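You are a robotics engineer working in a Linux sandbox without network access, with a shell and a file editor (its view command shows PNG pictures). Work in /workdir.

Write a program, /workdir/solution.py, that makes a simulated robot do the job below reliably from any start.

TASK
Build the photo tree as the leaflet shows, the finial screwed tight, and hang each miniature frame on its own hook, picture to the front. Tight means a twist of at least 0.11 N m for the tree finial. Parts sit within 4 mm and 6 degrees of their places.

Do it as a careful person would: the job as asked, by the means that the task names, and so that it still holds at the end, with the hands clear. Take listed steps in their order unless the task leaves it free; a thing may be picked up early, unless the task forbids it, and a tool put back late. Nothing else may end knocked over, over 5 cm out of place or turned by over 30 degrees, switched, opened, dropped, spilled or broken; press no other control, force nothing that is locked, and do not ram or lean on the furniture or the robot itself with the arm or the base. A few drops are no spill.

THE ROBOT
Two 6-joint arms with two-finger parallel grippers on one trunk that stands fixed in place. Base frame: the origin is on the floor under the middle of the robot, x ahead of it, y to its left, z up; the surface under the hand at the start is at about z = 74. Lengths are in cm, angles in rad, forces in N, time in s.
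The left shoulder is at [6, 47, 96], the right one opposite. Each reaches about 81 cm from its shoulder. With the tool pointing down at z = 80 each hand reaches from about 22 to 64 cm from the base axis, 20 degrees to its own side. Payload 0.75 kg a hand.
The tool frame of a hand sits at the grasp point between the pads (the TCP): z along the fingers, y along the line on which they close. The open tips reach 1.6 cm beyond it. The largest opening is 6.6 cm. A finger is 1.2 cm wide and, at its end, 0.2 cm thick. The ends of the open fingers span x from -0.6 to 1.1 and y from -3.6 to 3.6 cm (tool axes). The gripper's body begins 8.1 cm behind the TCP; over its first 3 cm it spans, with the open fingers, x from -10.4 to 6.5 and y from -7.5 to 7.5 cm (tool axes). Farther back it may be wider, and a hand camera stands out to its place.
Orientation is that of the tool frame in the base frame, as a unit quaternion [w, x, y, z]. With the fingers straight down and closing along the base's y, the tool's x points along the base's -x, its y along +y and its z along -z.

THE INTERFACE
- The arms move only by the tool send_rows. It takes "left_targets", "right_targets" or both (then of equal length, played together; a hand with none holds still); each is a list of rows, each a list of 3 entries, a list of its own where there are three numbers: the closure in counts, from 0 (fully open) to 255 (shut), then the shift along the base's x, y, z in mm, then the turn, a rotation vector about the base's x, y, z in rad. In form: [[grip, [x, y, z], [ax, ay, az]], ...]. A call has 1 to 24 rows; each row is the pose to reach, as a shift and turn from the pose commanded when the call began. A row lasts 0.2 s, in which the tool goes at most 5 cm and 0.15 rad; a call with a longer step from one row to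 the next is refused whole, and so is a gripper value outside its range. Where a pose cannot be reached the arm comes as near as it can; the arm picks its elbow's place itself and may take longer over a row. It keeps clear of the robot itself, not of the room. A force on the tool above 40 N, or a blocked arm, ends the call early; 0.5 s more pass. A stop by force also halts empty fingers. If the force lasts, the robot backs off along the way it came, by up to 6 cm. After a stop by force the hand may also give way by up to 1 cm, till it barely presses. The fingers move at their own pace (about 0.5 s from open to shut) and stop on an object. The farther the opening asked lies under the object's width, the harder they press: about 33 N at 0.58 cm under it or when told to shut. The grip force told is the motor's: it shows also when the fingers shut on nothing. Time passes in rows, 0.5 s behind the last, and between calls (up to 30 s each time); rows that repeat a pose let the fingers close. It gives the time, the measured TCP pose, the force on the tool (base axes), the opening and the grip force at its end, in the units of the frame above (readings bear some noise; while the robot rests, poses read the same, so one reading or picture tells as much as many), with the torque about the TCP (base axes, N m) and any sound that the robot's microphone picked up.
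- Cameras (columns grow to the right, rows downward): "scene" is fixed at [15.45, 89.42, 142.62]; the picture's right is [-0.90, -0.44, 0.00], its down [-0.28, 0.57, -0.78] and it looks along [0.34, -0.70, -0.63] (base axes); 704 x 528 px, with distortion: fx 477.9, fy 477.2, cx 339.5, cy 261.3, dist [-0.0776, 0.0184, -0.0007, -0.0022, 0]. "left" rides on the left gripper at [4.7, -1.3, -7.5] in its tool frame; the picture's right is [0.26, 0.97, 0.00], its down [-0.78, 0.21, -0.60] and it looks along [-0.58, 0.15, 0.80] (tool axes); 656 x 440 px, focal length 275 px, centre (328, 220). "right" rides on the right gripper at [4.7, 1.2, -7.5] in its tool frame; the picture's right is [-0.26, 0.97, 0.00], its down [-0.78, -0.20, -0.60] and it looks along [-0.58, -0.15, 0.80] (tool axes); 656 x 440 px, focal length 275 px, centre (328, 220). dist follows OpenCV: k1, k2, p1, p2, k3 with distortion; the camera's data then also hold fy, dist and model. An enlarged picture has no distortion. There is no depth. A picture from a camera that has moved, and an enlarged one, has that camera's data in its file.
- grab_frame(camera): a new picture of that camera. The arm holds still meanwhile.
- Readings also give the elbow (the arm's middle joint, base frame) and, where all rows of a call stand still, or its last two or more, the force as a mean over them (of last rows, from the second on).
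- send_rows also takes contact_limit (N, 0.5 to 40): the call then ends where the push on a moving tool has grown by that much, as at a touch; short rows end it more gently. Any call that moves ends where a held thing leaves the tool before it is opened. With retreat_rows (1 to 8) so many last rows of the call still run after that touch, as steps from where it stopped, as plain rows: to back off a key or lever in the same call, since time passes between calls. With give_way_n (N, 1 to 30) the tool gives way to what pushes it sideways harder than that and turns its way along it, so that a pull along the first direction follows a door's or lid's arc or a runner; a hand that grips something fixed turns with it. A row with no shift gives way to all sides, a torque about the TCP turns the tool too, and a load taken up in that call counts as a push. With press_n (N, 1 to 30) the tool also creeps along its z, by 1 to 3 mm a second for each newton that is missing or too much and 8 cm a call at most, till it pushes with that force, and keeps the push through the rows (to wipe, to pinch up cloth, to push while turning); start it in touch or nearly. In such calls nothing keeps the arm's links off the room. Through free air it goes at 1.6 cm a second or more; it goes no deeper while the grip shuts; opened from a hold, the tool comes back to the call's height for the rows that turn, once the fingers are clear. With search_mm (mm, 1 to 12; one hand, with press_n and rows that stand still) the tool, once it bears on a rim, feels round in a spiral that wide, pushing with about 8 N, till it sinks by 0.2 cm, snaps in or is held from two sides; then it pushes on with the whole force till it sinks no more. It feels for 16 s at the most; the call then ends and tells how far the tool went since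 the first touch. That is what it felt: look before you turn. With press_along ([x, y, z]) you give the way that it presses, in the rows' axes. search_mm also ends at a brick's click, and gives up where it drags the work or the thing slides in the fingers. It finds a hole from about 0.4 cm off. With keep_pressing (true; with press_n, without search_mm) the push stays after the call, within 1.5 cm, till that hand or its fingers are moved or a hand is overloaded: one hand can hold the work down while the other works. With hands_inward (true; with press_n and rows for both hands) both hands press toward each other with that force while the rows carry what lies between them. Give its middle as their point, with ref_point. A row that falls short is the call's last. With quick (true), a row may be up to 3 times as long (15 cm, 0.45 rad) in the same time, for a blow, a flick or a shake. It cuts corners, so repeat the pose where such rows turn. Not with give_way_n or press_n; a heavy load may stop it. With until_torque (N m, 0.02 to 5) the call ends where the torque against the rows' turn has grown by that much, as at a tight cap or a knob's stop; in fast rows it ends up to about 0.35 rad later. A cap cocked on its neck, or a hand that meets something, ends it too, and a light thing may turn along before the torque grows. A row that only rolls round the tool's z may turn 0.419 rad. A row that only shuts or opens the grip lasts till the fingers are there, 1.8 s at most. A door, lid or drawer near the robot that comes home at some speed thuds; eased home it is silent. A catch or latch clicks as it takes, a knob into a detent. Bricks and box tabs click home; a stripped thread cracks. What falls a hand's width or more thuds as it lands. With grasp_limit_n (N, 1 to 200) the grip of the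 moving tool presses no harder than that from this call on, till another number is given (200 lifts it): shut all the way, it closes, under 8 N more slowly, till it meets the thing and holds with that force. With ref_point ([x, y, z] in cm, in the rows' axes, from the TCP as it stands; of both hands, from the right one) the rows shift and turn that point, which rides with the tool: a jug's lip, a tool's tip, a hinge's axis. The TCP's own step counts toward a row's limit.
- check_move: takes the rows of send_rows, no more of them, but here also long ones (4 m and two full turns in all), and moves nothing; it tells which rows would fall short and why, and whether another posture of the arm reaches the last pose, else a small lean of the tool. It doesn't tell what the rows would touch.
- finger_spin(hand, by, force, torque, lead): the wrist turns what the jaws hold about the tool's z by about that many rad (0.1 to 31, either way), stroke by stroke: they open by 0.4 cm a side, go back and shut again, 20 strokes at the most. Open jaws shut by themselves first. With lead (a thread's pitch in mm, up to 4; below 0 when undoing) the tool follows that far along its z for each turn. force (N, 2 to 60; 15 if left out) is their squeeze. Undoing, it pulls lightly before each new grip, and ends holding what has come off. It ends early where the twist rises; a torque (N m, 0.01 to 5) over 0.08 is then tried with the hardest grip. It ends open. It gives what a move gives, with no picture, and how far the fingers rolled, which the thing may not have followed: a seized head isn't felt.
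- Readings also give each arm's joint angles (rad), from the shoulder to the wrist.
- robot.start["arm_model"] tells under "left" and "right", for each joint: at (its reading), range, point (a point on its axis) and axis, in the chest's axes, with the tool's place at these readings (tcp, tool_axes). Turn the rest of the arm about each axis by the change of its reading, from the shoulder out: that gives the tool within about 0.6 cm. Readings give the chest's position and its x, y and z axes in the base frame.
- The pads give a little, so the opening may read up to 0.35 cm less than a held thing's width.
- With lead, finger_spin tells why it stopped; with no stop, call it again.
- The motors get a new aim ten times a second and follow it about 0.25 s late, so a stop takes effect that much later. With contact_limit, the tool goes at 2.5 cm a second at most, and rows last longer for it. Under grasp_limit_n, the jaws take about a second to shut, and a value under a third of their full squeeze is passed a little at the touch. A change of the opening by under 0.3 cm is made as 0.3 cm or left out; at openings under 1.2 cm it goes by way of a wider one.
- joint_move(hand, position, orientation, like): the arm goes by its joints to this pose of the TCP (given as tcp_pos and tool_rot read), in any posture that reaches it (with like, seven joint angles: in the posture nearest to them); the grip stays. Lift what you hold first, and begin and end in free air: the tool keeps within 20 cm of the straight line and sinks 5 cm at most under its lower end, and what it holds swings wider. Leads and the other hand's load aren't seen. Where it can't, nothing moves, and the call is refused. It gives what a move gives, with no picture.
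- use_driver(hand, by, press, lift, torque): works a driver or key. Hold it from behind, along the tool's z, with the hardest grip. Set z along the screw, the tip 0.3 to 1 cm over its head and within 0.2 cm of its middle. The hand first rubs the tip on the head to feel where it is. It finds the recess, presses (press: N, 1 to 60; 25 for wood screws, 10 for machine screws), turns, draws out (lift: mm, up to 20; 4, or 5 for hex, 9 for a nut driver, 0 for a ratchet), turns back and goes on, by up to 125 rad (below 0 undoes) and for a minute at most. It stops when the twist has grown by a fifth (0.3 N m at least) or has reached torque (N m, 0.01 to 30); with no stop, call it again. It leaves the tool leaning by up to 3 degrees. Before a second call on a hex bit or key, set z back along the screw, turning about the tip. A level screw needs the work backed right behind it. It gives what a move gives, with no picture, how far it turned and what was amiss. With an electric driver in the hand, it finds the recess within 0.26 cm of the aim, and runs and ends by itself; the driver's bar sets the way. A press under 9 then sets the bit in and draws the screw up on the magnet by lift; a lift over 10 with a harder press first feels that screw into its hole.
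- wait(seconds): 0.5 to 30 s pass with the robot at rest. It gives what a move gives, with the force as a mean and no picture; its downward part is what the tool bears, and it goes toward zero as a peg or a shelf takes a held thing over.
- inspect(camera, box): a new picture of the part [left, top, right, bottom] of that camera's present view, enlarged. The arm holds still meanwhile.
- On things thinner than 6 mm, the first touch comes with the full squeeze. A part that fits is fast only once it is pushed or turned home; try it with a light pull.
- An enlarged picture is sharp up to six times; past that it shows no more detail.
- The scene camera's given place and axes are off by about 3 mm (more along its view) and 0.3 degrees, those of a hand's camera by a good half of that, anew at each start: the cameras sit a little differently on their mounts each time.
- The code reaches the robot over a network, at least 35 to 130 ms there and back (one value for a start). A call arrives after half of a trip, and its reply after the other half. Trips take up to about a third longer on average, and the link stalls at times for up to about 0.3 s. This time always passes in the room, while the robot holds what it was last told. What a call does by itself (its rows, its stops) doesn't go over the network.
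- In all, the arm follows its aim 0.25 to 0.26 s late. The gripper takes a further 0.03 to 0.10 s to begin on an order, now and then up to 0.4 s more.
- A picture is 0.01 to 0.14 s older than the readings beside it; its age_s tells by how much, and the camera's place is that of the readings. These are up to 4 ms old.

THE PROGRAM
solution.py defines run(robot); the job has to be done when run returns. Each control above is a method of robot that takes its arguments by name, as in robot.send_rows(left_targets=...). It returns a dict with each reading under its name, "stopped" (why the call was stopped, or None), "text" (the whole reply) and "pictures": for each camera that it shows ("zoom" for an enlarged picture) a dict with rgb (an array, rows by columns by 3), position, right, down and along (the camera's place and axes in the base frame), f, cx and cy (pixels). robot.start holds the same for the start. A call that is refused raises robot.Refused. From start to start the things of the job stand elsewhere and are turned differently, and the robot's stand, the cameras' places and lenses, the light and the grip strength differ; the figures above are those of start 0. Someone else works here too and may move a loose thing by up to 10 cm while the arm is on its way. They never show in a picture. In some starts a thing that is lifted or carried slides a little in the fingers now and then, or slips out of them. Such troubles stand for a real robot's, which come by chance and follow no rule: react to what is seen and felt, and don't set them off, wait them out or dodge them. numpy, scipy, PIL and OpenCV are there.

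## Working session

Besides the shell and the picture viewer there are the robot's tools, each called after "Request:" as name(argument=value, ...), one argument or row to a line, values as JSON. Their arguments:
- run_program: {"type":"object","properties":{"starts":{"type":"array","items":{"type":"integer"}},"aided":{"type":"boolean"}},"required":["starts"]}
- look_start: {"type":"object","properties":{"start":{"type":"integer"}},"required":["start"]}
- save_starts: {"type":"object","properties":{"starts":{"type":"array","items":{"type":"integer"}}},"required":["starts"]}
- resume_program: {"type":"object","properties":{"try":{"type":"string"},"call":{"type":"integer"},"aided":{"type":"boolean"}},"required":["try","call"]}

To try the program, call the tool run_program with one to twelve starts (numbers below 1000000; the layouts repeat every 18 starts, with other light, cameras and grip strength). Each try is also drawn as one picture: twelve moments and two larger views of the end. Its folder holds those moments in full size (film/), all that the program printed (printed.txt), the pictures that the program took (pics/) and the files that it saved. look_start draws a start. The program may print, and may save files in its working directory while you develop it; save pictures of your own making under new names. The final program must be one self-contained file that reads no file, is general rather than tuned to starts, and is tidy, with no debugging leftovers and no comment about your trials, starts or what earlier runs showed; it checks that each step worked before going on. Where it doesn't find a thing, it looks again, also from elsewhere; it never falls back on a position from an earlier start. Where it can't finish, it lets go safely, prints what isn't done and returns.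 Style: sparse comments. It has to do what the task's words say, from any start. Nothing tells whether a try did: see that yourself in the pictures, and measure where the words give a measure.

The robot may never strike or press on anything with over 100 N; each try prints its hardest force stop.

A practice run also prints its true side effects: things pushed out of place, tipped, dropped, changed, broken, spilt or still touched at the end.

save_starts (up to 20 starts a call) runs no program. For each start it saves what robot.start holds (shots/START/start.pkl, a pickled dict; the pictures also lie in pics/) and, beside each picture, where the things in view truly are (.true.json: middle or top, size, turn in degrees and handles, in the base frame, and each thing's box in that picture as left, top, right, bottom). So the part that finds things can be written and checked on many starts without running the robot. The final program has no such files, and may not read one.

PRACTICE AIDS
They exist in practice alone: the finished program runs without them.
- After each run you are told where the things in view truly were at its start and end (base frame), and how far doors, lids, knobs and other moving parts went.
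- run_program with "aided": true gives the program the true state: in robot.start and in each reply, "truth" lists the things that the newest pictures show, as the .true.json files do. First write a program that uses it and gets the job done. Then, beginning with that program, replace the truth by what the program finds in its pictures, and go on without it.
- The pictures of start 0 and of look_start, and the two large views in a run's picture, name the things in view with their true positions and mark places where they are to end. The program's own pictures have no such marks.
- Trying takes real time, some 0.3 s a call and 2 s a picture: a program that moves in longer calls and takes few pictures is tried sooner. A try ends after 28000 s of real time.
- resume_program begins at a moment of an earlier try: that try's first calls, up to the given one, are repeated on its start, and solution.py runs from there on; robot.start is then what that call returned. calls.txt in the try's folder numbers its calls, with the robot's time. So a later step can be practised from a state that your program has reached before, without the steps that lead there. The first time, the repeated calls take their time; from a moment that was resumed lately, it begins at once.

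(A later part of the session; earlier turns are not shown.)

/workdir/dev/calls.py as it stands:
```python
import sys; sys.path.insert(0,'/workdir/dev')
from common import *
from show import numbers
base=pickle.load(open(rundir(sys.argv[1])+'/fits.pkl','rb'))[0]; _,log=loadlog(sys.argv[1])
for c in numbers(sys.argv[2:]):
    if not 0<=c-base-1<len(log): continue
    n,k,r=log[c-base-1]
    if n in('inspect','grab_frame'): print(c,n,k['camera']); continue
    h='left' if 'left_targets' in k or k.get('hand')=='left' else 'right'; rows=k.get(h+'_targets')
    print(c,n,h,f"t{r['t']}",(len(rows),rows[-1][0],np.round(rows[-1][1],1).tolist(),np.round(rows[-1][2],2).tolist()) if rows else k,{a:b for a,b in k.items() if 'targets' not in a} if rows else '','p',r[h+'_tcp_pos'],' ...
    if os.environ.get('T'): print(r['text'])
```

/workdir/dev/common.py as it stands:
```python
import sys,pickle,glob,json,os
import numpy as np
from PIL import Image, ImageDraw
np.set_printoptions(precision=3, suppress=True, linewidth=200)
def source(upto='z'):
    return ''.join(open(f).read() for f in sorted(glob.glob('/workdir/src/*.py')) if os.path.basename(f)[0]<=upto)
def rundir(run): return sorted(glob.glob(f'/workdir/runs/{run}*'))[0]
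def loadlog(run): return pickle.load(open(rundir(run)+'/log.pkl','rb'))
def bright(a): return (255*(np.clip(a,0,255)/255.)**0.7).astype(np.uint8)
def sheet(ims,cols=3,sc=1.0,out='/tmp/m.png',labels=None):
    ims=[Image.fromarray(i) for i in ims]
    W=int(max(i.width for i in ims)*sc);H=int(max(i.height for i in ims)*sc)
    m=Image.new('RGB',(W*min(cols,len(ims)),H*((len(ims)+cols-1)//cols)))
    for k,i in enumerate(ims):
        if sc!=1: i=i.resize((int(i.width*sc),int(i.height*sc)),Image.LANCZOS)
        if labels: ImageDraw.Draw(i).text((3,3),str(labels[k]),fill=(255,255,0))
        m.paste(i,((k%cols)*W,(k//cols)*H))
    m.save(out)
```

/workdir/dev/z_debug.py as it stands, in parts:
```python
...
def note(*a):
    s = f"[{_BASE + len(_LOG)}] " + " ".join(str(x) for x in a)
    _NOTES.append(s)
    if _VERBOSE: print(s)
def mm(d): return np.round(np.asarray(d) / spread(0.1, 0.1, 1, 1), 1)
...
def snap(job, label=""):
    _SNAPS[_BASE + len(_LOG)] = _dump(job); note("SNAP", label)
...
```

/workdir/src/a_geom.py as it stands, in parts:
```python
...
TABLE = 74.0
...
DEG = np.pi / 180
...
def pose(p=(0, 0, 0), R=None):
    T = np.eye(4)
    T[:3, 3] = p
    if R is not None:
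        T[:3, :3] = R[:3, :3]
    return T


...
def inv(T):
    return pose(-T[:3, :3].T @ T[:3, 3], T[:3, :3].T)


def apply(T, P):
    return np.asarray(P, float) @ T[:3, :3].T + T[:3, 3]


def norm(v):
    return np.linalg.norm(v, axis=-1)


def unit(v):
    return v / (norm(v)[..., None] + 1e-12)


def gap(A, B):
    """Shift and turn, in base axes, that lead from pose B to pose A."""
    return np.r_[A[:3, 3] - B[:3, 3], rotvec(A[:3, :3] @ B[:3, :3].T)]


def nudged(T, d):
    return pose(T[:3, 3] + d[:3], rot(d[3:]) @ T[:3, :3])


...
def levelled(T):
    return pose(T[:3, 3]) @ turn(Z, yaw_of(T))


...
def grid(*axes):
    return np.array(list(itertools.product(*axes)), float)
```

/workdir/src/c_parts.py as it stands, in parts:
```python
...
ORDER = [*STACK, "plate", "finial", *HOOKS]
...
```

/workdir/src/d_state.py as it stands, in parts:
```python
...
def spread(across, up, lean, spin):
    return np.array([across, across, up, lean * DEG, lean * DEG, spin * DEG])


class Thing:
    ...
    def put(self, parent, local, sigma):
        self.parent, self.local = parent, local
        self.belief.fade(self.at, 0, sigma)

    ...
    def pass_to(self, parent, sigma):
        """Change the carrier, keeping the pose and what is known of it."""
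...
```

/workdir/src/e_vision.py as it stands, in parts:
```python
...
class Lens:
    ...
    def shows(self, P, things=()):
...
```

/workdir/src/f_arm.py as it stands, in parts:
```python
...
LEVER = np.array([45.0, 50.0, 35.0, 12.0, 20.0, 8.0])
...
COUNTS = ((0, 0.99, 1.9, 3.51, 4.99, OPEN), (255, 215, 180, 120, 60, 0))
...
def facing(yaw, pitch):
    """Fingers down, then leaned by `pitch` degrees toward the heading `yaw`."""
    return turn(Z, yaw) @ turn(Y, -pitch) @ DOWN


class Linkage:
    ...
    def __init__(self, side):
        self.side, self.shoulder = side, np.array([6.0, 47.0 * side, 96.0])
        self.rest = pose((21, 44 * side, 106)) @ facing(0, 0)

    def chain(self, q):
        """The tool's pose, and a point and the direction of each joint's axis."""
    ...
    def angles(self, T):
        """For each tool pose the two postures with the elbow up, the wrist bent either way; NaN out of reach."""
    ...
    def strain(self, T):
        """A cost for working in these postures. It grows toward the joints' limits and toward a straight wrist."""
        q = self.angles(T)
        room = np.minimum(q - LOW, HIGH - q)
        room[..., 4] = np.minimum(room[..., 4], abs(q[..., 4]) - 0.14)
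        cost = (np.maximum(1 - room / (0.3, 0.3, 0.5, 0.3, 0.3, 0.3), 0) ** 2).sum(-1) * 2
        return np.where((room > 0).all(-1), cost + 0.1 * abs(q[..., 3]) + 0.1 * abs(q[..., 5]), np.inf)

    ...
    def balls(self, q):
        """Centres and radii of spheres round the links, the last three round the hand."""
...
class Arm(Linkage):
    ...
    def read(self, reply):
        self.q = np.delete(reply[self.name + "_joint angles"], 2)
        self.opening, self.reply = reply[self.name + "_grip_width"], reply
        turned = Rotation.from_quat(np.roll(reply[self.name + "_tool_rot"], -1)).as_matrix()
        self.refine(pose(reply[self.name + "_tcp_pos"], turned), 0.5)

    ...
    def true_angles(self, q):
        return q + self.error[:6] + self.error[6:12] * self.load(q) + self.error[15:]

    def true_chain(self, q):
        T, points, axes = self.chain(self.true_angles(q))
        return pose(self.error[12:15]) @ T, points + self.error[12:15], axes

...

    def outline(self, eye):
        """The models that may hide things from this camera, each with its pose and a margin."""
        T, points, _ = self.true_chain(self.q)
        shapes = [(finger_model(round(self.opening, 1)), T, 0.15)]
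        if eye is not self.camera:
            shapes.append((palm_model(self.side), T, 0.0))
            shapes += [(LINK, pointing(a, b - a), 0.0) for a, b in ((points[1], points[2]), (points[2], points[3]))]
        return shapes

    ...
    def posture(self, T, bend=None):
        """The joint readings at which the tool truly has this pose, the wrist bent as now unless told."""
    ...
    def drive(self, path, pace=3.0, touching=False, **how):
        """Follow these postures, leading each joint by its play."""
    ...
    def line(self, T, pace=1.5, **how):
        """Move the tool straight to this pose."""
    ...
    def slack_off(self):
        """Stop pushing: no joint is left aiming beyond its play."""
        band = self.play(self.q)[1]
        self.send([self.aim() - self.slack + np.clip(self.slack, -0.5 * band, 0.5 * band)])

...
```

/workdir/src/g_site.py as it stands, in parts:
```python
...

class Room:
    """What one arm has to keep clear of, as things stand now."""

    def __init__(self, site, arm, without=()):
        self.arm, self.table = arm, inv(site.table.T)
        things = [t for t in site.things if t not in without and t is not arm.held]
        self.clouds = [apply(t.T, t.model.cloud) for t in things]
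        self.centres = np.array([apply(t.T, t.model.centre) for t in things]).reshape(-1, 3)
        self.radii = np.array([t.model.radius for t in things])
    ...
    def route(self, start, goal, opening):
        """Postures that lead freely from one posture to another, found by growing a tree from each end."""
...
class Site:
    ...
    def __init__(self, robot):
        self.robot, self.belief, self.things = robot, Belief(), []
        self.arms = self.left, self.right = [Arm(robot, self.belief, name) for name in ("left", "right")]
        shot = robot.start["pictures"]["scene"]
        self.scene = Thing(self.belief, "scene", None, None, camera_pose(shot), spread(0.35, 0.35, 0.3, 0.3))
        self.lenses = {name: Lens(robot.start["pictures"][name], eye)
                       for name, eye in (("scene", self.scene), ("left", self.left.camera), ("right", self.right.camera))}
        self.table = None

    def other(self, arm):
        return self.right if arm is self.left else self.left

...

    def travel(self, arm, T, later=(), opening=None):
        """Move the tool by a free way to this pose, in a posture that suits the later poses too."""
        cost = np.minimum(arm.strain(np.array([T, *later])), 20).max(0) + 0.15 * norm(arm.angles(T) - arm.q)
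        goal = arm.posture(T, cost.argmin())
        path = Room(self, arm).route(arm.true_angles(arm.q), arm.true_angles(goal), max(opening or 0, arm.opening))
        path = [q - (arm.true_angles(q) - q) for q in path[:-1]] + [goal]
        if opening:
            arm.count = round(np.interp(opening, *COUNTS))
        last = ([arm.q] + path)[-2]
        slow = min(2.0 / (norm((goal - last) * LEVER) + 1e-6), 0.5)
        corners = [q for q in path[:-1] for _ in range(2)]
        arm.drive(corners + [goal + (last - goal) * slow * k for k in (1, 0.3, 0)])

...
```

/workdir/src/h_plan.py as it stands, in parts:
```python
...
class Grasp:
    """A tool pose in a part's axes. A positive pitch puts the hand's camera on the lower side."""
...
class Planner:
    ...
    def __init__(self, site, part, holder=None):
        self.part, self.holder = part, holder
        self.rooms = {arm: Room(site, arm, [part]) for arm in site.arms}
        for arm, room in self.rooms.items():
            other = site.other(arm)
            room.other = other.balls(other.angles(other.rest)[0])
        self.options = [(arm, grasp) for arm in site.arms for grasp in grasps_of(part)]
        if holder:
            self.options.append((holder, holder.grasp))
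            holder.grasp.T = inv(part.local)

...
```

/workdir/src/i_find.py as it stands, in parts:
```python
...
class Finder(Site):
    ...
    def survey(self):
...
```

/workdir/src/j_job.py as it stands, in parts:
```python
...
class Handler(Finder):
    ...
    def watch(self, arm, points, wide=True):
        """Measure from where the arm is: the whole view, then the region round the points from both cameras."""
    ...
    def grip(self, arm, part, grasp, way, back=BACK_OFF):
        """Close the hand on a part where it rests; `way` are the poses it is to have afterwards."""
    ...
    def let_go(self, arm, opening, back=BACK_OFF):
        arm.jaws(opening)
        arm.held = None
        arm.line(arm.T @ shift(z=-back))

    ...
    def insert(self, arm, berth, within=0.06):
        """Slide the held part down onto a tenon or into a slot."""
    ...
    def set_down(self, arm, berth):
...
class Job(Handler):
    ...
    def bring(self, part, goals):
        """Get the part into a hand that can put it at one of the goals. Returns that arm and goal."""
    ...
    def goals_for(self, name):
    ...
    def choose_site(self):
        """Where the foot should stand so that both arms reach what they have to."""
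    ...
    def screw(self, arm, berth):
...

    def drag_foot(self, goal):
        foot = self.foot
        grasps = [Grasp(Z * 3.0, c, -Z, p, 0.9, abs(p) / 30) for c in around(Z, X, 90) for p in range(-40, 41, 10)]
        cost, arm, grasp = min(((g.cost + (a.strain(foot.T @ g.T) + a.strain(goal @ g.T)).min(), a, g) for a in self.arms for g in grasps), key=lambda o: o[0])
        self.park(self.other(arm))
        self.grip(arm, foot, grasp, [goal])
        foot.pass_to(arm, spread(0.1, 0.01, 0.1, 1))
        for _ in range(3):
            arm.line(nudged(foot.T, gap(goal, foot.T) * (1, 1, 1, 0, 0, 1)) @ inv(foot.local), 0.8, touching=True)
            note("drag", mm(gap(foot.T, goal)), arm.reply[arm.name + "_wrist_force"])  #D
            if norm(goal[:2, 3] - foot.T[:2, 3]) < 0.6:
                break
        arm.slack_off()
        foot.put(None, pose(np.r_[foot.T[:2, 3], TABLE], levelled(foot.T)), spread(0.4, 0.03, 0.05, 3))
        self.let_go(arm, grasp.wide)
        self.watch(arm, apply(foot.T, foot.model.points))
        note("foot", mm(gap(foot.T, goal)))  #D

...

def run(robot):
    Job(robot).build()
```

```bash
cd /workdir && python3 - <<'E'
s=open('src/f_arm.py').read()
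s=s.replace('''        self.rest = pose((21, 44 * side, 106)) @ facing(0, 0)
''','')
s=s.replace('''    def outline(self, eye):
        """The models that may hide things from this camera, each with its pose and a margin."""
        T, points, _ = self.true_chain(self.q)
''','''    def outline(self, eye, q=None):
        """The models that may hide things from this camera, each with its pose and a margin."""
        T, points, _ = self.true_chain(self.q if q is None else q)
''')
open('src/f_arm.py','w').write(s)

s=open('src/g_site.py').read()
a=s.index('    def travel(self')
s=s[:a]+'''    def go(self, arm, goal, opening=None):
        """Move the arm by a free way to these joint readings."""
        path = Room(self, arm).route(arm.true_angles(arm.q), arm.true_angles(goal), max(opening or 0, arm.opening))
        path = [q - (arm.true_angles(q) - q) for q in path[:-1]] + [goal]
        if opening:
            arm.count = round(np.interp(opening, *COUNTS))
        last = ([arm.q] + path)[-2]
        slow = min(2.0 / (norm((goal - last) * LEVER) + 1e-6), 0.5)
        corners = [q for q in path[:-1] for _ in range(2)]
        arm.drive(corners + [goal + (last - goal) * slow * k for k in (1, 0.3, 0)])

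    def travel(self, arm, T, later=(), opening=None):
        """Move the tool to this pose, in a posture that suits the later poses too."""
        cost = np.minimum(arm.strain(np.array([T, *later])), 20).max(0) + 0.15 * norm(arm.angles(T) - arm.q)
        self.go(arm, arm.posture(T, cost.argmin()), opening)

    def choose_rests(self, points):
        """Let each arm rest, folded, where it hides the fewest of these points from the scene camera."""
        lens = self.lens(self.scene)
        for arm in self.arms:
            scores = []
            for q in RESTS:
                lens.blockers = arm.outline(self.scene, q)
                scores.append(lens.shows(points).mean() - 0.01 * abs(q[0] - 0.7))
            arm.rest = RESTS[np.argmax(scores)]

    def park(self, arm):
        if abs(arm.q - arm.rest).max() > 0.15:
            self.go(arm, arm.rest)


'''
s=s.replace('''class Room:''','''RESTS = np.array([(heading, -1.3, 2.75, 0, 1.1, 0) for heading in (0.7, 1.4, 0, -0.7)])
WORK_AREA = np.vstack([grid(range(28, 70, 4), range(-50, 56, 4), [77]), grid((36, 40), range(-10, 25, 4), range(76, 104, 3))])


class Room:''')
s=s.replace('''        self.table = None
''','''        self.table = None
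        self.choose_rests(WORK_AREA)
''')
open('src/g_site.py','w').write(s)

s=open('src/h_plan.py').read()
s=s.replace("other.balls(other.angles(other.rest)[0])","other.balls(other.rest)")
open('src/h_plan.py','w').write(s)

s=open('src/j_job.py').read()
a=s.index('    def drag_foot(self'); b=s.index('def run(robot)')
s=s[:a]+'''    def drag(self, goal):
        """Slide the foot by its tenon toward the goal. It is too heavy to lift."""
        foot, heading = self.foot, unit(gap(goal, self.foot.T)[:3])
        grasps = [Grasp(Z * 2.85, c, -Z, p, 0.9, abs(p) / 30 - abs(heading @ foot.T[:3, :3] @ c))
                  for c in around(Z, X, 90) for p in range(-40, 41, 10)]
        _, arm, grasp = min(((g.cost + (a.strain(foot.T @ g.T) + np.minimum(a.strain(goal @ g.T), 9)).min(), a, g)
                             for a in self.arms for g in grasps), key=lambda option: option[0])
        self.park(self.other(arm))
        self.grip(arm, foot, grasp, [goal])
        foot.pass_to(arm, spread(0.1, 0.01, 0.1, 1))
        try:
            for _ in range(3):
                d = gap(goal, foot.T) * (1, 1, 1, 0, 0, 1)
                if norm(d[:2]) > 0.4:
                    arm.line(nudged(foot.T, d) @ inv(foot.local), 0.8, touching=True)
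                    note("drag", mm(gap(foot.T, goal)), arm.reply[arm.name + "_wrist_force"], arm.opening)  #D
            arm.slack_off()
        finally:
            doubt = spread(0.4, 0.03, 0.05, 3) if arm.opening > 0.5 else spread(2, 0.03, 0.05, 10)
            foot.put(None, pose(np.r_[foot.T[:2, 3], TABLE], levelled(foot.T)), doubt)
            self.let_go(arm, grasp.wide)
            self.watch(arm, apply(foot.T, foot.model.points))
            note("foot", mm(gap(foot.T, goal)))  #D

    def place_foot(self):
        self.site = self.choose_site() if self.site is None else self.site
        for _ in range(4):
            d = gap(self.site, self.foot.T)
            if norm(d[:2]) < 0.8 and abs(d[5]) < 4 * DEG:
                return
            self.drag(self.site)

    def mount(self, name):
        arm, berth = self.bring(self.parts[name], self.goals_for(name))
        if berth.kind == "thread":
            self.screw(arm, berth)
        else:
            self.set_down(arm, berth)

    def build(self):
        if not self.parts:
            self.survey()
            self.done, self.site = [], None
        for name in ["foot", *ORDER]:
            for _ in range(4 if name == "foot" else 1):
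                if name not in self.done:
                    snap(self, name)  #D
                    try:
                        self.place_foot() if name == "foot" else self.mount(name)
                        self.done.append(name)
                    except Stopped as trouble:
                        note("TROUBLE", repr(trouble))  #D
                        if name != "foot":
                            raise
        for arm in self.arms:
            self.park(arm)


'''+s[b:]
open('src/j_job.py','w').write(s)
E
python3 dev/fake.py 4 | grep -e TROUB -e calls -e Error -e '] foot' | tail;  python3 dev/make.py 4
```

```text
[0] foot [0. 0. 0. 0. 0. 0.]
4 calls 282 rows 2260 cpu 34
```

Request:
run_program(
  starts=[4],
)

```text
start 4: the program ran to its end; ended at 820 s after 487 calls; force stops 0; side effects: none; picture: runs/019_start4/film.png
truly, at the start (base frame, cm): plain trunk piece middle [49.8, 17.4, 79.1], turned -96.0 degrees; long branch middle [41.1, 36.9, 77.5], turned -6.0 degrees; plain trunk piece middle [42.8, 18.1, 79.1], turned -96.0 degrees; middle branch middle [44.5, 30.6, 77.5], turned -6.0 degrees; threaded trunk piece middle [35.8, 18.7, 78.8], turned -96.0 degrees; short branch middle [48.4, 24.1, 77.5], turned -6.0 degrees; title plate middle [33.6, -40.5, 76.0], turned -86.0 degrees; red miniature frame middle [42.1, -39.9, 78.6], turned -86.0 degrees; blue miniature frame middle [50.0, -31.0, 78.6], turned -86.0 degrees; green miniature frame middle [42.7, -48.2, 78.6], turned -86.0 degrees; yellow miniature frame middle [50.6, -39.3, 78.6], turned -86.0 degrees; white miniature frame middle [51.1, -47.6, 78.6], turned -86.0 degrees; purple miniature frame middle [41.5, -31.6, 78.6], turned -86.0 degrees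; tree finial middle [27.7, 21.8, 76.1], turned 52.0 degrees; tree foot middle [45.0, -8.0, 75.8], turned -90.0 degrees; miniature board middle [41.1, -40.0, 74.8], turned -86.0 degrees
truly, at the end (base frame, cm): plain trunk piece middle [36.4, 4.2, 88.0], turned -84.0 degrees; long branch middle [35.5, 4.0, 84.0], turned -81.0 degrees; plain trunk piece middle [36.4, 4.2, 80.5], turned -82.0 degrees; middle branch middle [35.5, 4.0, 91.5], turned -81.0 degrees; threaded trunk piece middle [36.4, 4.2, 95.2], turned -84.0 degrees; short branch middle [35.6, 4.1, 99.0], turned -86.0 degrees; title plate middle [32.3, 3.4, 76.6], turned -78.0 degrees; red miniature frame middle [32.2, 17.6, 81.5], turned -79.0 degrees; blue miniature frame middle [37.9, -9.8, 81.5], turned -78.0 degrees; yellow miniature frame middle [50.5, -39.4, 78.6], turned -86.0 degrees; white miniature frame middle [51.0, -47.6, 78.6], turned -86.0 degrees; purple miniature frame middle [41.4, -31.7, 78.6], turned -86.0 degrees; tree finial middle [36.4, 4.2, 100.5], turned -157.0 degrees; miniature board middle [41.0, -40.0, 74.8], turned -86.0 degrees; tree leaflet middle [69.3, -36.4, 87.3], turned -87.0 degrees; tree foot middle [36.4, 4.2, 75.8], turned -78.0 degrees
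^^^^^^^^^^^^^^^^^^^^^^^^^^^^^^^^^^^^^^^^^^^^^^
  File "solution.py", line 795, in drive
    self.send(rows, **how)
    ~~~~~~~~~^^^^^^^^^^^^^
  File "solution.py", line 766, in send
    raise Stopped(f"the {self.name} arm took another posture")
<run_path>.Stopped: the right arm took another posture

calls 487 wall 734 cpu 82
```

```bash
cd /workdir && grep -v -e site -e '  down' runs/019_start4/notes.txt | cut -c1-230 | awk '/SNAP plate/{f=1} f' | head -120
```

```text
[299] SNAP plate
[299] plan plate right goal [-1.    0.    0.    0.    0.67 -0.74] 3.7
[304] confirm plate 0.47 doubt 0.05
[307] confirm plate 0.42 doubt 0.05
[312] gripped plate 5.9 6.0 [ 1.  -0.3  0.  -0.  -0.  -0.2]
[315] in hand plate 0.65 [-0.1 -0.5 -0.4  0.5 -1.7 -0.2]
[315] SNAP plate in hand
[315] plan plate right goal [-1.    0.    0.01 -0.    0.65 -0.76] 2.7
[320] measure 0.80 0.61 [ 1.7 -0.5 27.5  0.7  0.4  0.2] slid [-0.   0.   0.1 -0.1 -0.5 -0. ] doubt 0.028
[322] measure 0.78 0.57 [ 0.2 -0.  13.2  0.2 -0.1  0.1] slid [-0.   0.  -0.1 -0.1 -0.  -0. ] doubt 0.061
[323] ready [ 0.  -0.1  9.8  0.   0.1 -0.4]
[327] measure 0.86 0.45 [-0.7  1.4  0.5  2.4  0.1 -0. ] slid [-0.8 -0.   0.4 -0.  -2.4  0. ] doubt 0.067
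[332] left plate 0.30 [-0.4 -0.3 -0.6  0.1 -0.2  2.7]
[332] SNAP finial
[332] plan finial left goal [ 1.  0.  0.  0.  0. -1.] 3.4
[337] confirm finial 0.59 doubt 0.05
[340] confirm finial 0.63 doubt 0.05
[343] gripped finial 2.44 2.56 [-0.1  0.1 -0.  -0.2 -0.2  0.2]
[346] in hand finial 0.67 [ 0.1  0.  -0.4  0.1  0.2 -0.1]
[346] SNAP finial in hand
[346] plan finial left goal [ 1.    0.    0.    0.   -0.01 -1.  ] 1.2
[350] measure 0.73 0.46 [ 1.  -0.1 25.7 -0.6  0.1  0.2] slid [ 0.   0.  -0.1 -0.  -0.   0. ] doubt 0.050
[353] measure 0.73 0.70 [-0.2 -0.3 15.8  0.1 -0.1  0.1] slid [ 0.1 -0.  -0.3  0.  -0.1 -0.1] doubt 0.065
[366] measure 0.78 0.62 [-0.5 -0.3  6.2 -0.  -0.3  0.1] slid [-0.  0.  0. -0. -0.  0.] doubt 0.066
[366] SNAP on stud
[367] t: 589.6
left_tcp_pos: [36.8, 4.93, 102.33]
left_tool_rot: [0.004, 0.983, -0.184, -0.03]
left_wrist_force: [5.0, -8.0, 5.0]
left_ft_torque: [0.37, 0.13, 0.04]
left_grip_width: 2.47
left_grip_force: 18.1
left_joint angles: [0.922, 0.691, 0.0, 0.644, 0.047, 1.843, -2.578]
left_elbow: [20.31, 28.11, 115.29]
right_tcp_pos: [16.35, -38.25, 96.87]
right_tool_rot: [0.277, -0.324, 0.899, 0.105]
right_wrist_force: [0.1, 0.9, -0.7]
right_ft_torque: [0.03, 0.0, 0.0]
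right_grip_width: 6.6
right_grip_force: 0.2
right_joint angles: [0.665, -1.311, 0.0, 2.752, 0.026, 1.103, -0.033]
right_elbow: [-15.59, -64.0, 109.51]
chest position: [0.0, 0.01, 96.0]
chest axes: [[1.0, 0.0, 0.0], [0.0, 1.0, 0.0], [0.0, 0.0, 1.0]]
fingers rolled: 1.431
strokes: 4
stopped: the arm has no room for the strokes [ -0.7  -0.2  11.4  -0.   -0.4 -30.6]
[368] t: 624.3
left_tcp_pos: [36.83, 4.98, 102.34]
left_tool_rot: [0.004, 0.98, -0.195, -0.031]
left_wrist_force: [0.8, -2.2, 2.9]
left_ft_torque: [0.13, 0.19, 0.02]
left_grip_width: 2.47
left_grip_force: 17.7
left_joint angles: [0.92, 0.693, 0.0, 0.642, 0.049, 1.847, -2.602]
left_elbow: [20.39, 28.09, 115.3]
right_tcp_pos: [16.35, -38.25, 96.88]
right_tool_rot: [0.277, -0.324, 0.899, 0.105]
right_wrist_force: [0.7, -0.6, 0.5]
right_ft_torque: [0.0, 0.01, 0.03]
right_grip_width: 6.6
right_grip_force: 0.1
right_joint angles: [0.665, -1.312, 0.0, 2.752, 0.028, 1.103, -0.033]
right_elbow: [-15.59, -64.0, 109.4]
chest position: [0.0, 0.01, 96.0]
chest axes: [[1.0, 0.0, 0.0], [0.0, 1.0, 0.0], [0.0, 0.0, 1.0]]
fingers rolled: 1.082
strokes: 4
stopped: the arm has no room for the strokes [ -1.2   0.2  11.5  -0.2  -0.4 -31.9]
[369] t: 648.6
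left_tcp_pos: [36.75, 5.13, 102.53]
left_tool_rot: [0.008, 0.913, -0.407, -0.031]
left_wrist_force: [9.3, -12.7, 7.9]
left_ft_torque: [0.15, 0.19, 0.0]
left_grip_width: 2.44
left_grip_force: 17.5
left_joint angles: [0.922, 0.695, 0.0, 0.634, 0.045, 1.861, -3.049]
left_elbow: [20.41, 28.1, 115.2]
right_tcp_pos: [16.35, -38.25, 96.88]
right_tool_rot: [0.277, -0.324, 0.899, 0.105]
right_wrist_force: [0.8, 0.2, 0.6]
right_ft_torque: [0.04, -0.02, -0.02]
right_grip_width: 6.6
right_grip_force: 0.1
right_joint angles: [0.665, -1.312, 0.0, 2.752, 0.028, 1.103, -0.033]
right_elbow: [-15.59, -64.0, 109.4]
chest position: [0.0, 0.01, 96.0]
chest axes: [[1.0, 0.0, 0.0], [0.0, 1.0, 0.0], [0.0, 0.0, 1.0]]
fingers rolled: 0.052
strokes: 3
stopped: the arm has no room for the strokes [ -3.   -0.4  13.4  -0.2  -0.1 -57.5]
[373] left finial 0.13 [-0.2  0.3  0.4 -0.3 -0.2  0. ]
[373] SNAP red
[373] plan red right ('hook', array([37.2, -5.5, 85.1])) [-1.    0.    0.    0.    0.67 -0.74] 6.1
[379] confirm red 0.59 doubt 0.04
[384] confirm red 0.66 doubt 0.04
[386] gripped red 5.1 5.2 [-0.3 -0.  -1.1 -0.1 -0.  -0.1]
[389] in hand red 0.71 [-0.3 -0.6  0.3  0.3  0.  -0.1]
[389] SNAP red in hand
[389] plan red right ('hook', array([37.2, -5.5, 85.1])) [-1.   -0.    0.   -0.    0.67 -0.74] 5.3
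[395] measure 0.66 0.13 [  2.1 -34.   11.4  -0.1  -0.1   0.1] slid [ 0.5  0.1 -0.6 -0.1  0.  -0.2] doubt 0.028
[398] measure 0.67 0.39 [  0.  -22.9  11.6   0.3  -0.2   0. ] slid [-0.4 -0.   0.5 -0.  -0.2 -0. ] doubt 0.064
[400] measure 0.67 0.58 [ 0.6  1.5 11.1  0.1  0.2 -0.3] slid [ 0.  -0.   0.   0.   0.1  0. ] doubt 0.071
[405] measure 0.67 0.70 [ 0.4  0.8  0.8 -0.1 -0.2  0.3] slid [ 0.  -0.  -0.  -0.   0.  -0.1] doubt 0.073
[410] left red 0.72 [-0.8  0.2 -1.8 -0.8  0.8 -0.9]
[410] plan red left goal [-1.    0.    0.    0.    0.67 -0.74] 1.1
[416] confirm red 0.67 doubt 0.04
[420] confirm red 0.46 doubt 0.04
[426] gripped red 5.1 5.2 [ 0.1 -0.7  0.6 -0.3 -0.1 -0.1]
[430] in hand red 0.75 [ 0.1 -1.7 -1.7  0.7  0.2 -0.5]
[430] SNAP red in hand
[430] plan red left goal [-1.   -0.    0.01 -0.01  0.67 -0.74] 0.3
[433] measure 0.77 0.43 [ -3.8 -32.8  10.3   0.8   0.3  -0. ] slid [-0.1  0.  -0.   0.  -0.5  0. ] doubt 0.042
[435] measure 0.76 0.42 [  0.3 -25.9   9.4  -0.2   0.1   0. ] slid [-0.1 -0.   0.  -0.   0.1 -0. ] doubt 0.057
[437] measure 0.77 0.37 [-0.9  0.3 10.8 -0.1  0.2  0. ] slid [ 0.  -0.  -0.1  0.   0.  -0. ] doubt 0.062
[440] measure 0.78 0.55 [ 1.5 -0.7  2.2  0.1 -0.1 -0.4] slid [-0.   0.   0.  -0.  -0.1  0. ] doubt 0.060
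[444] left red 0.80 [-0.5 -0.5 -0.6 -0.3 -0.9 -0.6]
[444] SNAP blue
[444] plan blue right goal [ 1.    0.    0.    0.    0.67 -0.74] 2.6
[450] confirm blue 0.52 doubt 0.04
```

View /workdir/runs/019_start4/film.png

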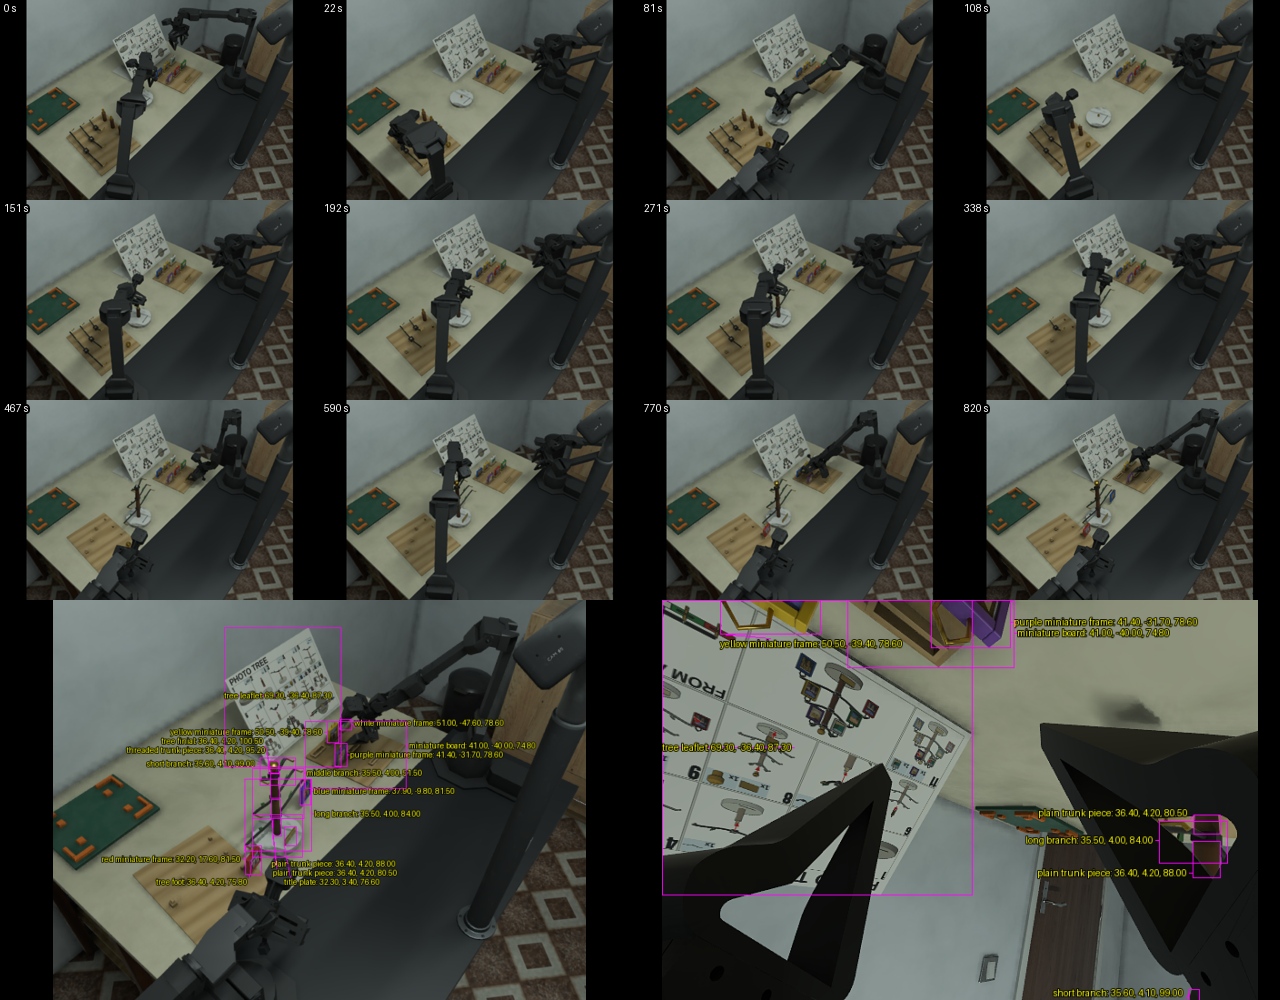

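```bash
cd /workdir && grep -v -e site -e '  down' runs/019_start4/notes.txt | cut -c1-200 | awk '/SNAP blue/{f=1} f' | head -16; grep -e SNAP runs/019_start4/notes.txt | tr '\n' ' '; python3 dev/calls.py 019 484-487 | cut -c1-220; python3 - <<'E'
import sys; sys.path.insert(0,'/workdir/dev')
from common import *
_,log=loadlog('019')
for c in range(480,488):
    r=log[c-1][2]
    if 'right_joint angles' in r: print(c,r['right_joint angles'],r['text'].split('\n')[-1][:200])
E
C=3 S=0.75 python3 dev/show.py 019 303 306 321 326 331 365 399 409 443
```

```text
[444] SNAP blue
[444] plan blue right goal [ 1.    0.    0.    0.    0.67 -0.74] 2.6
[450] confirm blue 0.52 doubt 0.04
[454] confirm blue 0.56 doubt 0.04
[460] gripped blue 5.1 5.2 [ 1.   0.3  0.1  0.2 -0.  -0.2]
[463] in hand blue 0.52 [ 0.2  1.   0.1 -0.  -0.   0. ]
[463] SNAP blue in hand
[463] plan blue right goal [ 1.   -0.    0.    0.    0.67 -0.74] 0.5
[468] measure 0.64 0.12 [  2.  -34.   10.1   0.1   0.   -0.1] slid [ 0.1  0.1 -0.1 -0.  -0.  -0.1] doubt 0.036
[472] measure 0.62 0.11 [ -0.5 -25.5   9.9  -0.   -0.1   0.2] slid [-0.2  0.1  0.1 -0.1 -0.1 -0. ] doubt 0.038
[475] measure 0.52 0.00 [-0.4 -0.3  9.6 -0.2 -0.4 -0.1] slid [-0.3  0.2  0.7 -0.2 -0.1 -0.1] doubt 0.092
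[479] measure 0.54 0.07 [ 0.  -0.5  2.   0.   0.  -0.1] slid [ 0.   0.   0.  -0.1  0.1 -0. ] doubt 0.100
[484] left blue 0.71 [-1.1 -1.3 -0.6 -0.   0.6 -0.2]
[484] SNAP green
[484] plan green right goal [-1.    0.    0.    0.    0.74 -0.67] 2.0
[487] ASTRAY [-0.59  0.17  0.26 -0.44 -0.53  0.88] [ 0.45 -0.04  2.46  0.18  0.02 -0.77]
[22] SNAP foot [44] SNAP lower trunk [58] SNAP lower trunk in hand [87] SNAP long [100] SNAP long in hand [143] SNAP upper trunk [157] SNAP upper trunk in hand [181] SNAP middle [192] SNAP middle in hand [218] SNAP threaded trunk [235] SNAP threaded trunk in hand [262] SNAP short [278] SNAP short in hand [299] SNAP plate [315] SNAP plate in hand [332] SNAP finial [346] SNAP finial in hand [366] SNAP on stud [373] SNAP red [389] SNAP red in hand [430] SNAP red in hand [444] SNAP blue [463] SNAP blue in hand [484] SNAP green 484 inspect scene
485 send_rows left t813.2 (7, 0, [-1.1, -0.8, -3.6], [0.02, -0.01, 0.01]) {} p [8.31, 33.6, 96.67] F [0.7, 7.2, -3.7] M [-0.36, 0.05, -0.02] w 6.58 0.1 
486 send_rows right t819.0 (24, 0, [49.5, -190.8, 18.4], [1.55, 0.51, -1.67]) {} p [39.67, -30.5, 88.56] F [10.6, 6.3, -3.8] M [-0.15, 0.34, 0.1] w 6.58 0.1 
487 send_rows right t819.8 (24, 0, [-10.4, -184.0, -67.2], [0.43, 0.04, -0.83]) {} p [39.66, -30.54, 88.56] F [10.8, 6.4, -4.2] M [-0.18, 0.33, 0.08] w 6.58 0.0 
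480 [1.063, 0.459, 0.0, 1.948, -1.211, 0.59, -1.248] chest axes: [[1.0, 0.0, 0.0], [0.0, 1.0, 0.0], [0.0, 0.0, 1.0]]
481 [1.129, 0.339, 0.0, 2.018, -1.119, 0.651, -1.309] chest axes: [[1.0, 0.0, 0.0], [0.0, 1.0, 0.0], [0.0, 0.0, 1.0]]
485 [1.129, 0.337, 0.0, 2.019, -1.119, 0.651, -1.309] chest axes: [[1.0, 0.0, 0.0], [0.0, 1.0, 0.0], [0.0, 0.0, 1.0]]
486 [0.454, -0.044, 0.0, 2.459, 0.171, 0.023, -0.766] chest axes: [[1.0, 0.0, 0.0], [0.0, 1.0, 0.0], [0.0, 0.0, 1.0]]
487 [0.452, -0.044, 0.0, 2.459, 0.178, 0.023, -0.768] chest axes: [[1.0, 0.0, 0.0], [0.0, 1.0, 0.0], [0.0, 0.0, 1.0]]
```

View /tmp/m.png

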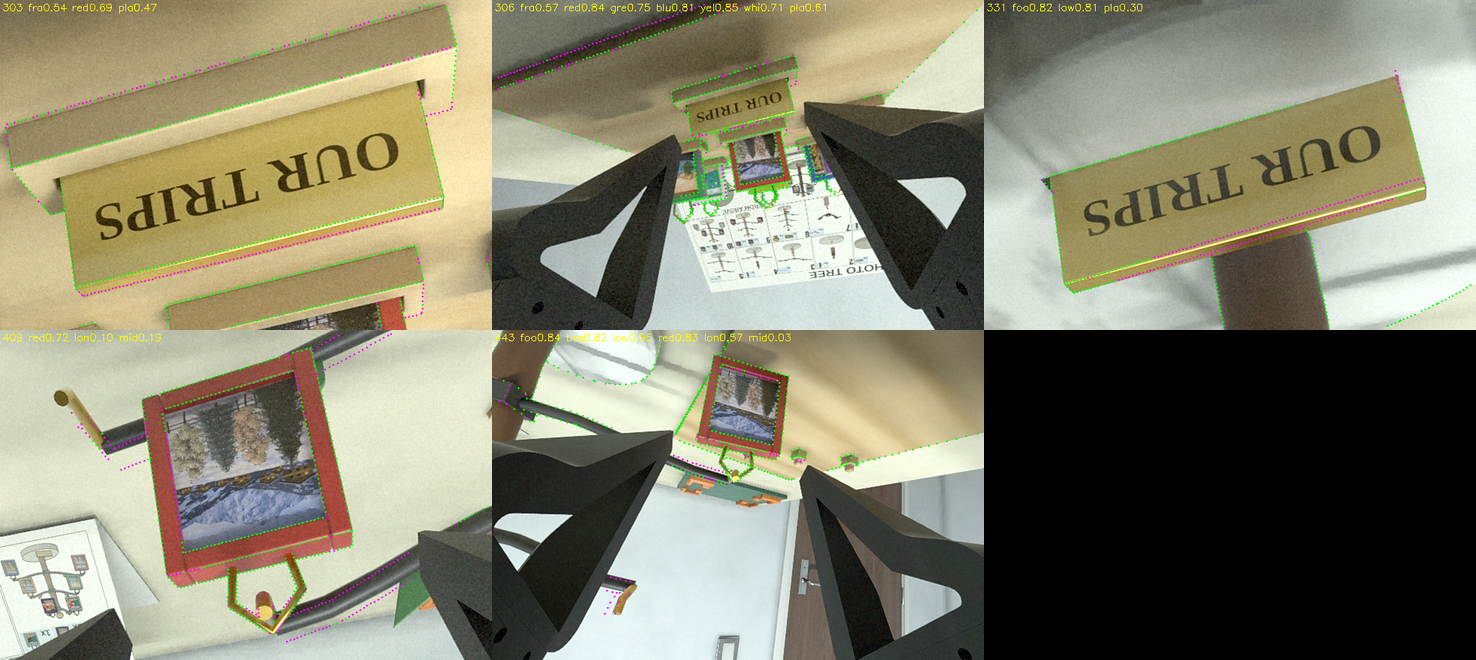

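```bash
cd /workdir && python3 - <<'E'
import sys; sys.path.insert(0,'/workdir/dev')
from common import *
_,log=loadlog('019')
for c in (486,487):
    n,k,r=log[c-1]
    print([l for l in r['text'].split('\n') if not l.startswith(('left','chest'))]); print(list(r.keys()))
    print([ (np.round(x[1]).tolist(),np.round(x[2],2).tolist()) for x in k['right_targets'][:4]])
import collections
odd=collections.Counter(l[:40] for n,k,r in log for l in r['text'].split('\n') if not l.startswith(('left_','right_','chest','t:')))
print([k for k in odd if 'allow' not in k][:20])
E
sed -n 484,490p runs/019_start4/calls.txt | cut -c1-300
```

```text
['t: 819.0', 'right_tcp_pos: [39.67, -30.5, 88.56]', 'right_tool_rot: [0.344, -0.47, 0.813, -0.023]', 'right_wrist_force: [10.6, 6.3, -3.8]', 'right_ft_torque: [-0.15, 0.34, 0.1]', 'right_grip_width: 6.58', 'right_grip_force: 0.1', 'right_joint angles: [0.454, -0.044, 0.0, 2.459, 0.171, 0.023, -0.766]', 'right_elbow: [10.2, -44.99, 126.19]', "right joints allow a turn about the tool's z of: [4.189, -4.712]"]
['stopped', 'text', 't', 'left_tcp_pos', 'left_tool_rot', 'left_wrist_force', 'left_ft_torque', 'left_grip_width', 'left_grip_force', 'left_joint angles', 'left_elbow', 'right_tcp_pos', 'right_tool_rot', 'right_wrist_force', 'right_ft_torque', 'right_grip_width', 'right_grip_force', 'right_joint angles', 'right_elbow', "right joints allow a turn about the tool's z of", 'chest position', 'chest axes', 'pictures']
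[([2.0, 3.0, 3.0], [0.01, -0.0, -0.0]), ([-2.0, 4.0, 25.0], [0.05, -0.0, -0.06]), ([-7.0, 3.0, 47.0], [0.09, 0.01, -0.12]), ([-7.0, 3.0, 47.0], [0.09, 0.01, -0.12])]
['t: 819.8', 'right_tcp_pos: [39.66, -30.54, 88.56]', 'right_tool_rot: [0.344, -0.468, 0.814, -0.021]', 'right_wrist_force: [10.8, 6.4, -4.2]', 'right_ft_torque: [-0.18, 0.33, 0.08]', 'right_grip_width: 6.58', 'right_grip_force: 0.0', 'right_joint angles: [0.452, -0.044, 0.0, 2.459, 0.178, 0.023, -0.768]', 'right_elbow: [10.2, -44.99, 126.19]', "right hand out of reach, approached as far as the arm can: row 1 (row 1: the arm can't take that pose from this posture; short by 1.5 cm and 0.122 rad)", "right joints allow a turn about the tool's z of: [4.887, -4.189]"]
['stopped', 'text', 't', 'left_tcp_pos', 'left_tool_rot', 'left_wrist_force', 'left_ft_torque', 'left_grip_width', 'left_grip_force', 'left_joint angles', 'left_elbow', 'right_tcp_pos', 'right_tool_rot', 'right_wrist_force', 'right_ft_torque', 'right_grip_width', 'right_grip_force', 'right_joint angles', 'right_elbow', 'right hand out of reach, approached as far as the arm can', "right joints allow a turn about the tool's z of", 'chest position', 'chest axes', 'pictures']
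[([4.0, -17.0, 1.0], [0.05, -0.0, -0.11]), ([7.0, -34.0, 2.0], [0.09, -0.0, -0.22]), ([8.0, -53.0, 2.0], [0.13, -0.01, -0.33]), ([8.0, -70.0, 3.0], [0.17, -0.01, -0.43])]
['5.95 times; it has an f, cx and cy of it', '2.67 times; it has an f, cx and cy of it', '4.65 times; it has an f, cx and cy of it', 'taken', '2.00 times; it has an f, cx and cy of it', '3.88 times; it has an f, cx and cy of it', '2.03 times; it has an f, cx and cy of it', '4.04 times; it has an f, cx and cy of it', '2.58 times; it has an f, cx and cy of it', '2.28 times; it has an f, cx and cy of it', '1.87 times; it has an f, cx and cy of it', '5.94 times; it has an f, cx and cy of it', '3.57 times; it has an f, cx and cy of it', '3.10 times; it has an f, cx and cy of it', '2.02 times; it has an f, cx and cy of it', '3.36 times; it has an f, cx and cy of it', '3.31 times; it has an f, cx and cy of it', '3.28 times; it has an f, cx and cy of it', '2.75 times; it has an f, cx and cy of it', '2.24 times; it has an f, cx and cy of it']
484 810.9 s inspect
485 813.2 s send_rows
486 819.0 s send_rows
487 819.8 s send_rows
```

```bash
cd /workdir && cat > dev/x_flip.py <<'E'

def _run(robot):
    job = Job(robot); a = job.right
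    def tell(s, goal): print(s, np.round(a.q - goal, 2), a.reply["t"], [l[-90:] for l in a.reply["text"].split("\n") if "reach" in l])
    q0 = np.array([0.3, -0.3, 2.0, 0.5, 0.3, -0.5])
    a.drive([q0]); tell("start", q0)
    def attempt(s, path):
        try: a.drive(path)
        except Stopped as e: print("STOP", e)
        tell(s, path[-1])
    f = np.array([1, 1, 1, 1, -1, 1])
    attempt("pure", [q0 * f]); attempt("back", [q0])
    z = q0 * (1, 1, 1, 1, 0, 1)
    attempt("to zero", [z]); attempt("on", [q0 * f]); attempt("via zero", [z, q0])
    q1 = q0 * f + (0.2, 0.1, -0.1, 0, 0, 0.5)
    attempt("mixed", [q1]); attempt("back", [q0])
    q1 = q0 * f + (0.2, 0.1, -0.1, 0.6, 0, 0.5)
    attempt("mixed j4", [q1]); attempt("back", [q0])
    for goal in (q1, q0, q0 * f + (0.6, 0.3, -0.3, -1.6, -0.4, 1.5), q0):
        T = a.chain(goal)[0]
        a.read(robot.joint_move(hand="right", position=T[:3, 3].tolist(), orientation=np.roll(Rotation.from_matrix(T[:3, :3]).as_quat(), 1).tolist(), like=np.insert(goal, 2, 0).tolist()))
        tell("joint_move", goal); print(a.reply["text"].split("\n")[-1])
E
python3 dev/make.py 4 dev/x_flip.py
```

```text
(no output)
```

Request:
run_program(
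  starts=[4],
)

```text
start 4: the program ran to its end; ended at 38 s after 14 calls; force stops 0; side effects: none; picture: runs/020_start4/film.png
truly, at the start (base frame, cm): plain trunk piece middle [49.8, 17.4, 79.1], turned -96.0 degrees; long branch middle [41.1, 36.9, 77.5], turned -6.0 degrees; plain trunk piece middle [42.8, 18.1, 79.1], turned -96.0 degrees; middle branch middle [44.5, 30.6, 77.5], turned -6.0 degrees; threaded trunk piece middle [35.8, 18.7, 78.8], turned -96.0 degrees; short branch middle [48.4, 24.1, 77.5], turned -6.0 degrees; title plate middle [33.6, -40.5, 76.0], turned -86.0 degrees; red miniature frame middle [42.1, -39.9, 78.6], turned -86.0 degrees; blue miniature frame middle [50.0, -31.0, 78.6], turned -86.0 degrees; green miniature frame middle [42.7, -48.2, 78.6], turned -86.0 degrees; yellow miniature frame middle [50.6, -39.3, 78.6], turned -86.0 degrees; white miniature frame middle [51.1, -47.6, 78.6], turned -86.0 degrees; purple miniature frame middle [41.5, -31.6, 78.6], turned -86.0 degrees; tree finial middle [27.7, 21.8, 76.1], turned 52.0 degrees; tree foot middle [45.0, -8.0, 75.8], turned -90.0 degrees; miniature board middle [41.1, -40.0, 74.8], turned -86.0 degrees
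truly, at the end (base frame, cm): plain trunk piece middle [49.8, 17.4, 79.1], turned -96.0 degrees; long branch middle [41.1, 36.9, 77.5], turned -6.0 degrees; plain trunk piece middle [42.8, 18.1, 79.1], turned -96.0 degrees; middle branch middle [44.5, 30.6, 77.5], turned -6.0 degrees; threaded trunk piece middle [35.8, 18.7, 78.8], turned -96.0 degrees; short branch middle [48.4, 24.1, 77.5], turned -6.0 degrees; title plate middle [33.6, -40.5, 76.0], turned -86.0 degrees; red miniature frame middle [42.1, -39.9, 78.6], turned -86.0 degrees; blue miniature frame middle [50.0, -31.0, 78.6], turned -86.0 degrees; green miniature frame middle [42.7, -48.2, 78.6], turned -86.0 degrees; yellow miniature frame middle [50.6, -39.3, 78.6], turned -86.0 degrees; white miniature frame middle [51.1, -47.6, 78.6], turned -86.0 degrees; purple miniature frame middle [41.5, -31.6, 78.6], turned -86.0 degrees; tree finial middle [27.7, 21.8, 76.1], turned 52.0 degrees; tree foot middle [45.0, -8.0, 75.8], turned -90.0 degrees; branch board middle [40.2, 27.9, 75.4], turned -96.0 degrees
start [-0.    0.01 -0.    0.    0.01 -0.  ] 3.8 []
pure [ 0.    0.    0.01 -0.02 -0.01  0.03] 6.5 []
back [-0.   -0.01  0.   -0.   -0.01 -0.  ] 9.2 []
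to zero [ 0.    0.01 -0.01 -0.08  0.01  0.08] 11.2 []
on [-0.   -0.    0.    0.1  -0.01 -0.1 ] 13.3 []
via zero [ 0.   -0.    0.    0.01 -0.   -0.01] 16.1 []
mixed [ 0.   -0.01  0.    0.04  0.01 -0.04] 18.9 []
back [-0.01  0.    0.   -0.02 -0.    0.01] 21.8 []
mixed j4 [ 0.01  0.   -0.01  0.07 -0.01 -0.06] 25.3 []
back [-0.02  0.   -0.01  0.06  0.02 -0.07] 29.4 []
joint_move [-0.01 -0.    0.02 -0.02  0.02  0.01] 31.0 []
chest axes: [[1.0, 0.0, 0.0], [0.0, 1.0, 0.0], [0.0, 0.0, 1.0]]
joint_move [ 0.    0.03 -0.    0.   -0.    0.  ] 32.5 []
chest axes: [[1.0, 0.0, 0.0], [0.0, 1.0, 0.0], [0.0, 0.0, 1.0]]
joint_move [-0.    0.    0.02 -0.    0.01 -0.  ] 35.1 []
chest axes: [[1.0, 0.0, 0.0], [0.0, 1.0, 0.0], [0.0, 0.0, 1.0]]
joint_move [ 0.    0.03  0.   -0.   -0.    0.  ] 37.7 []
chest axes: [[1.0, 0.0, 0.0], [0.0, 1.0, 0.0], [0.0, 0.0, 1.0]]
calls 14 wall 15 cpu 1
```

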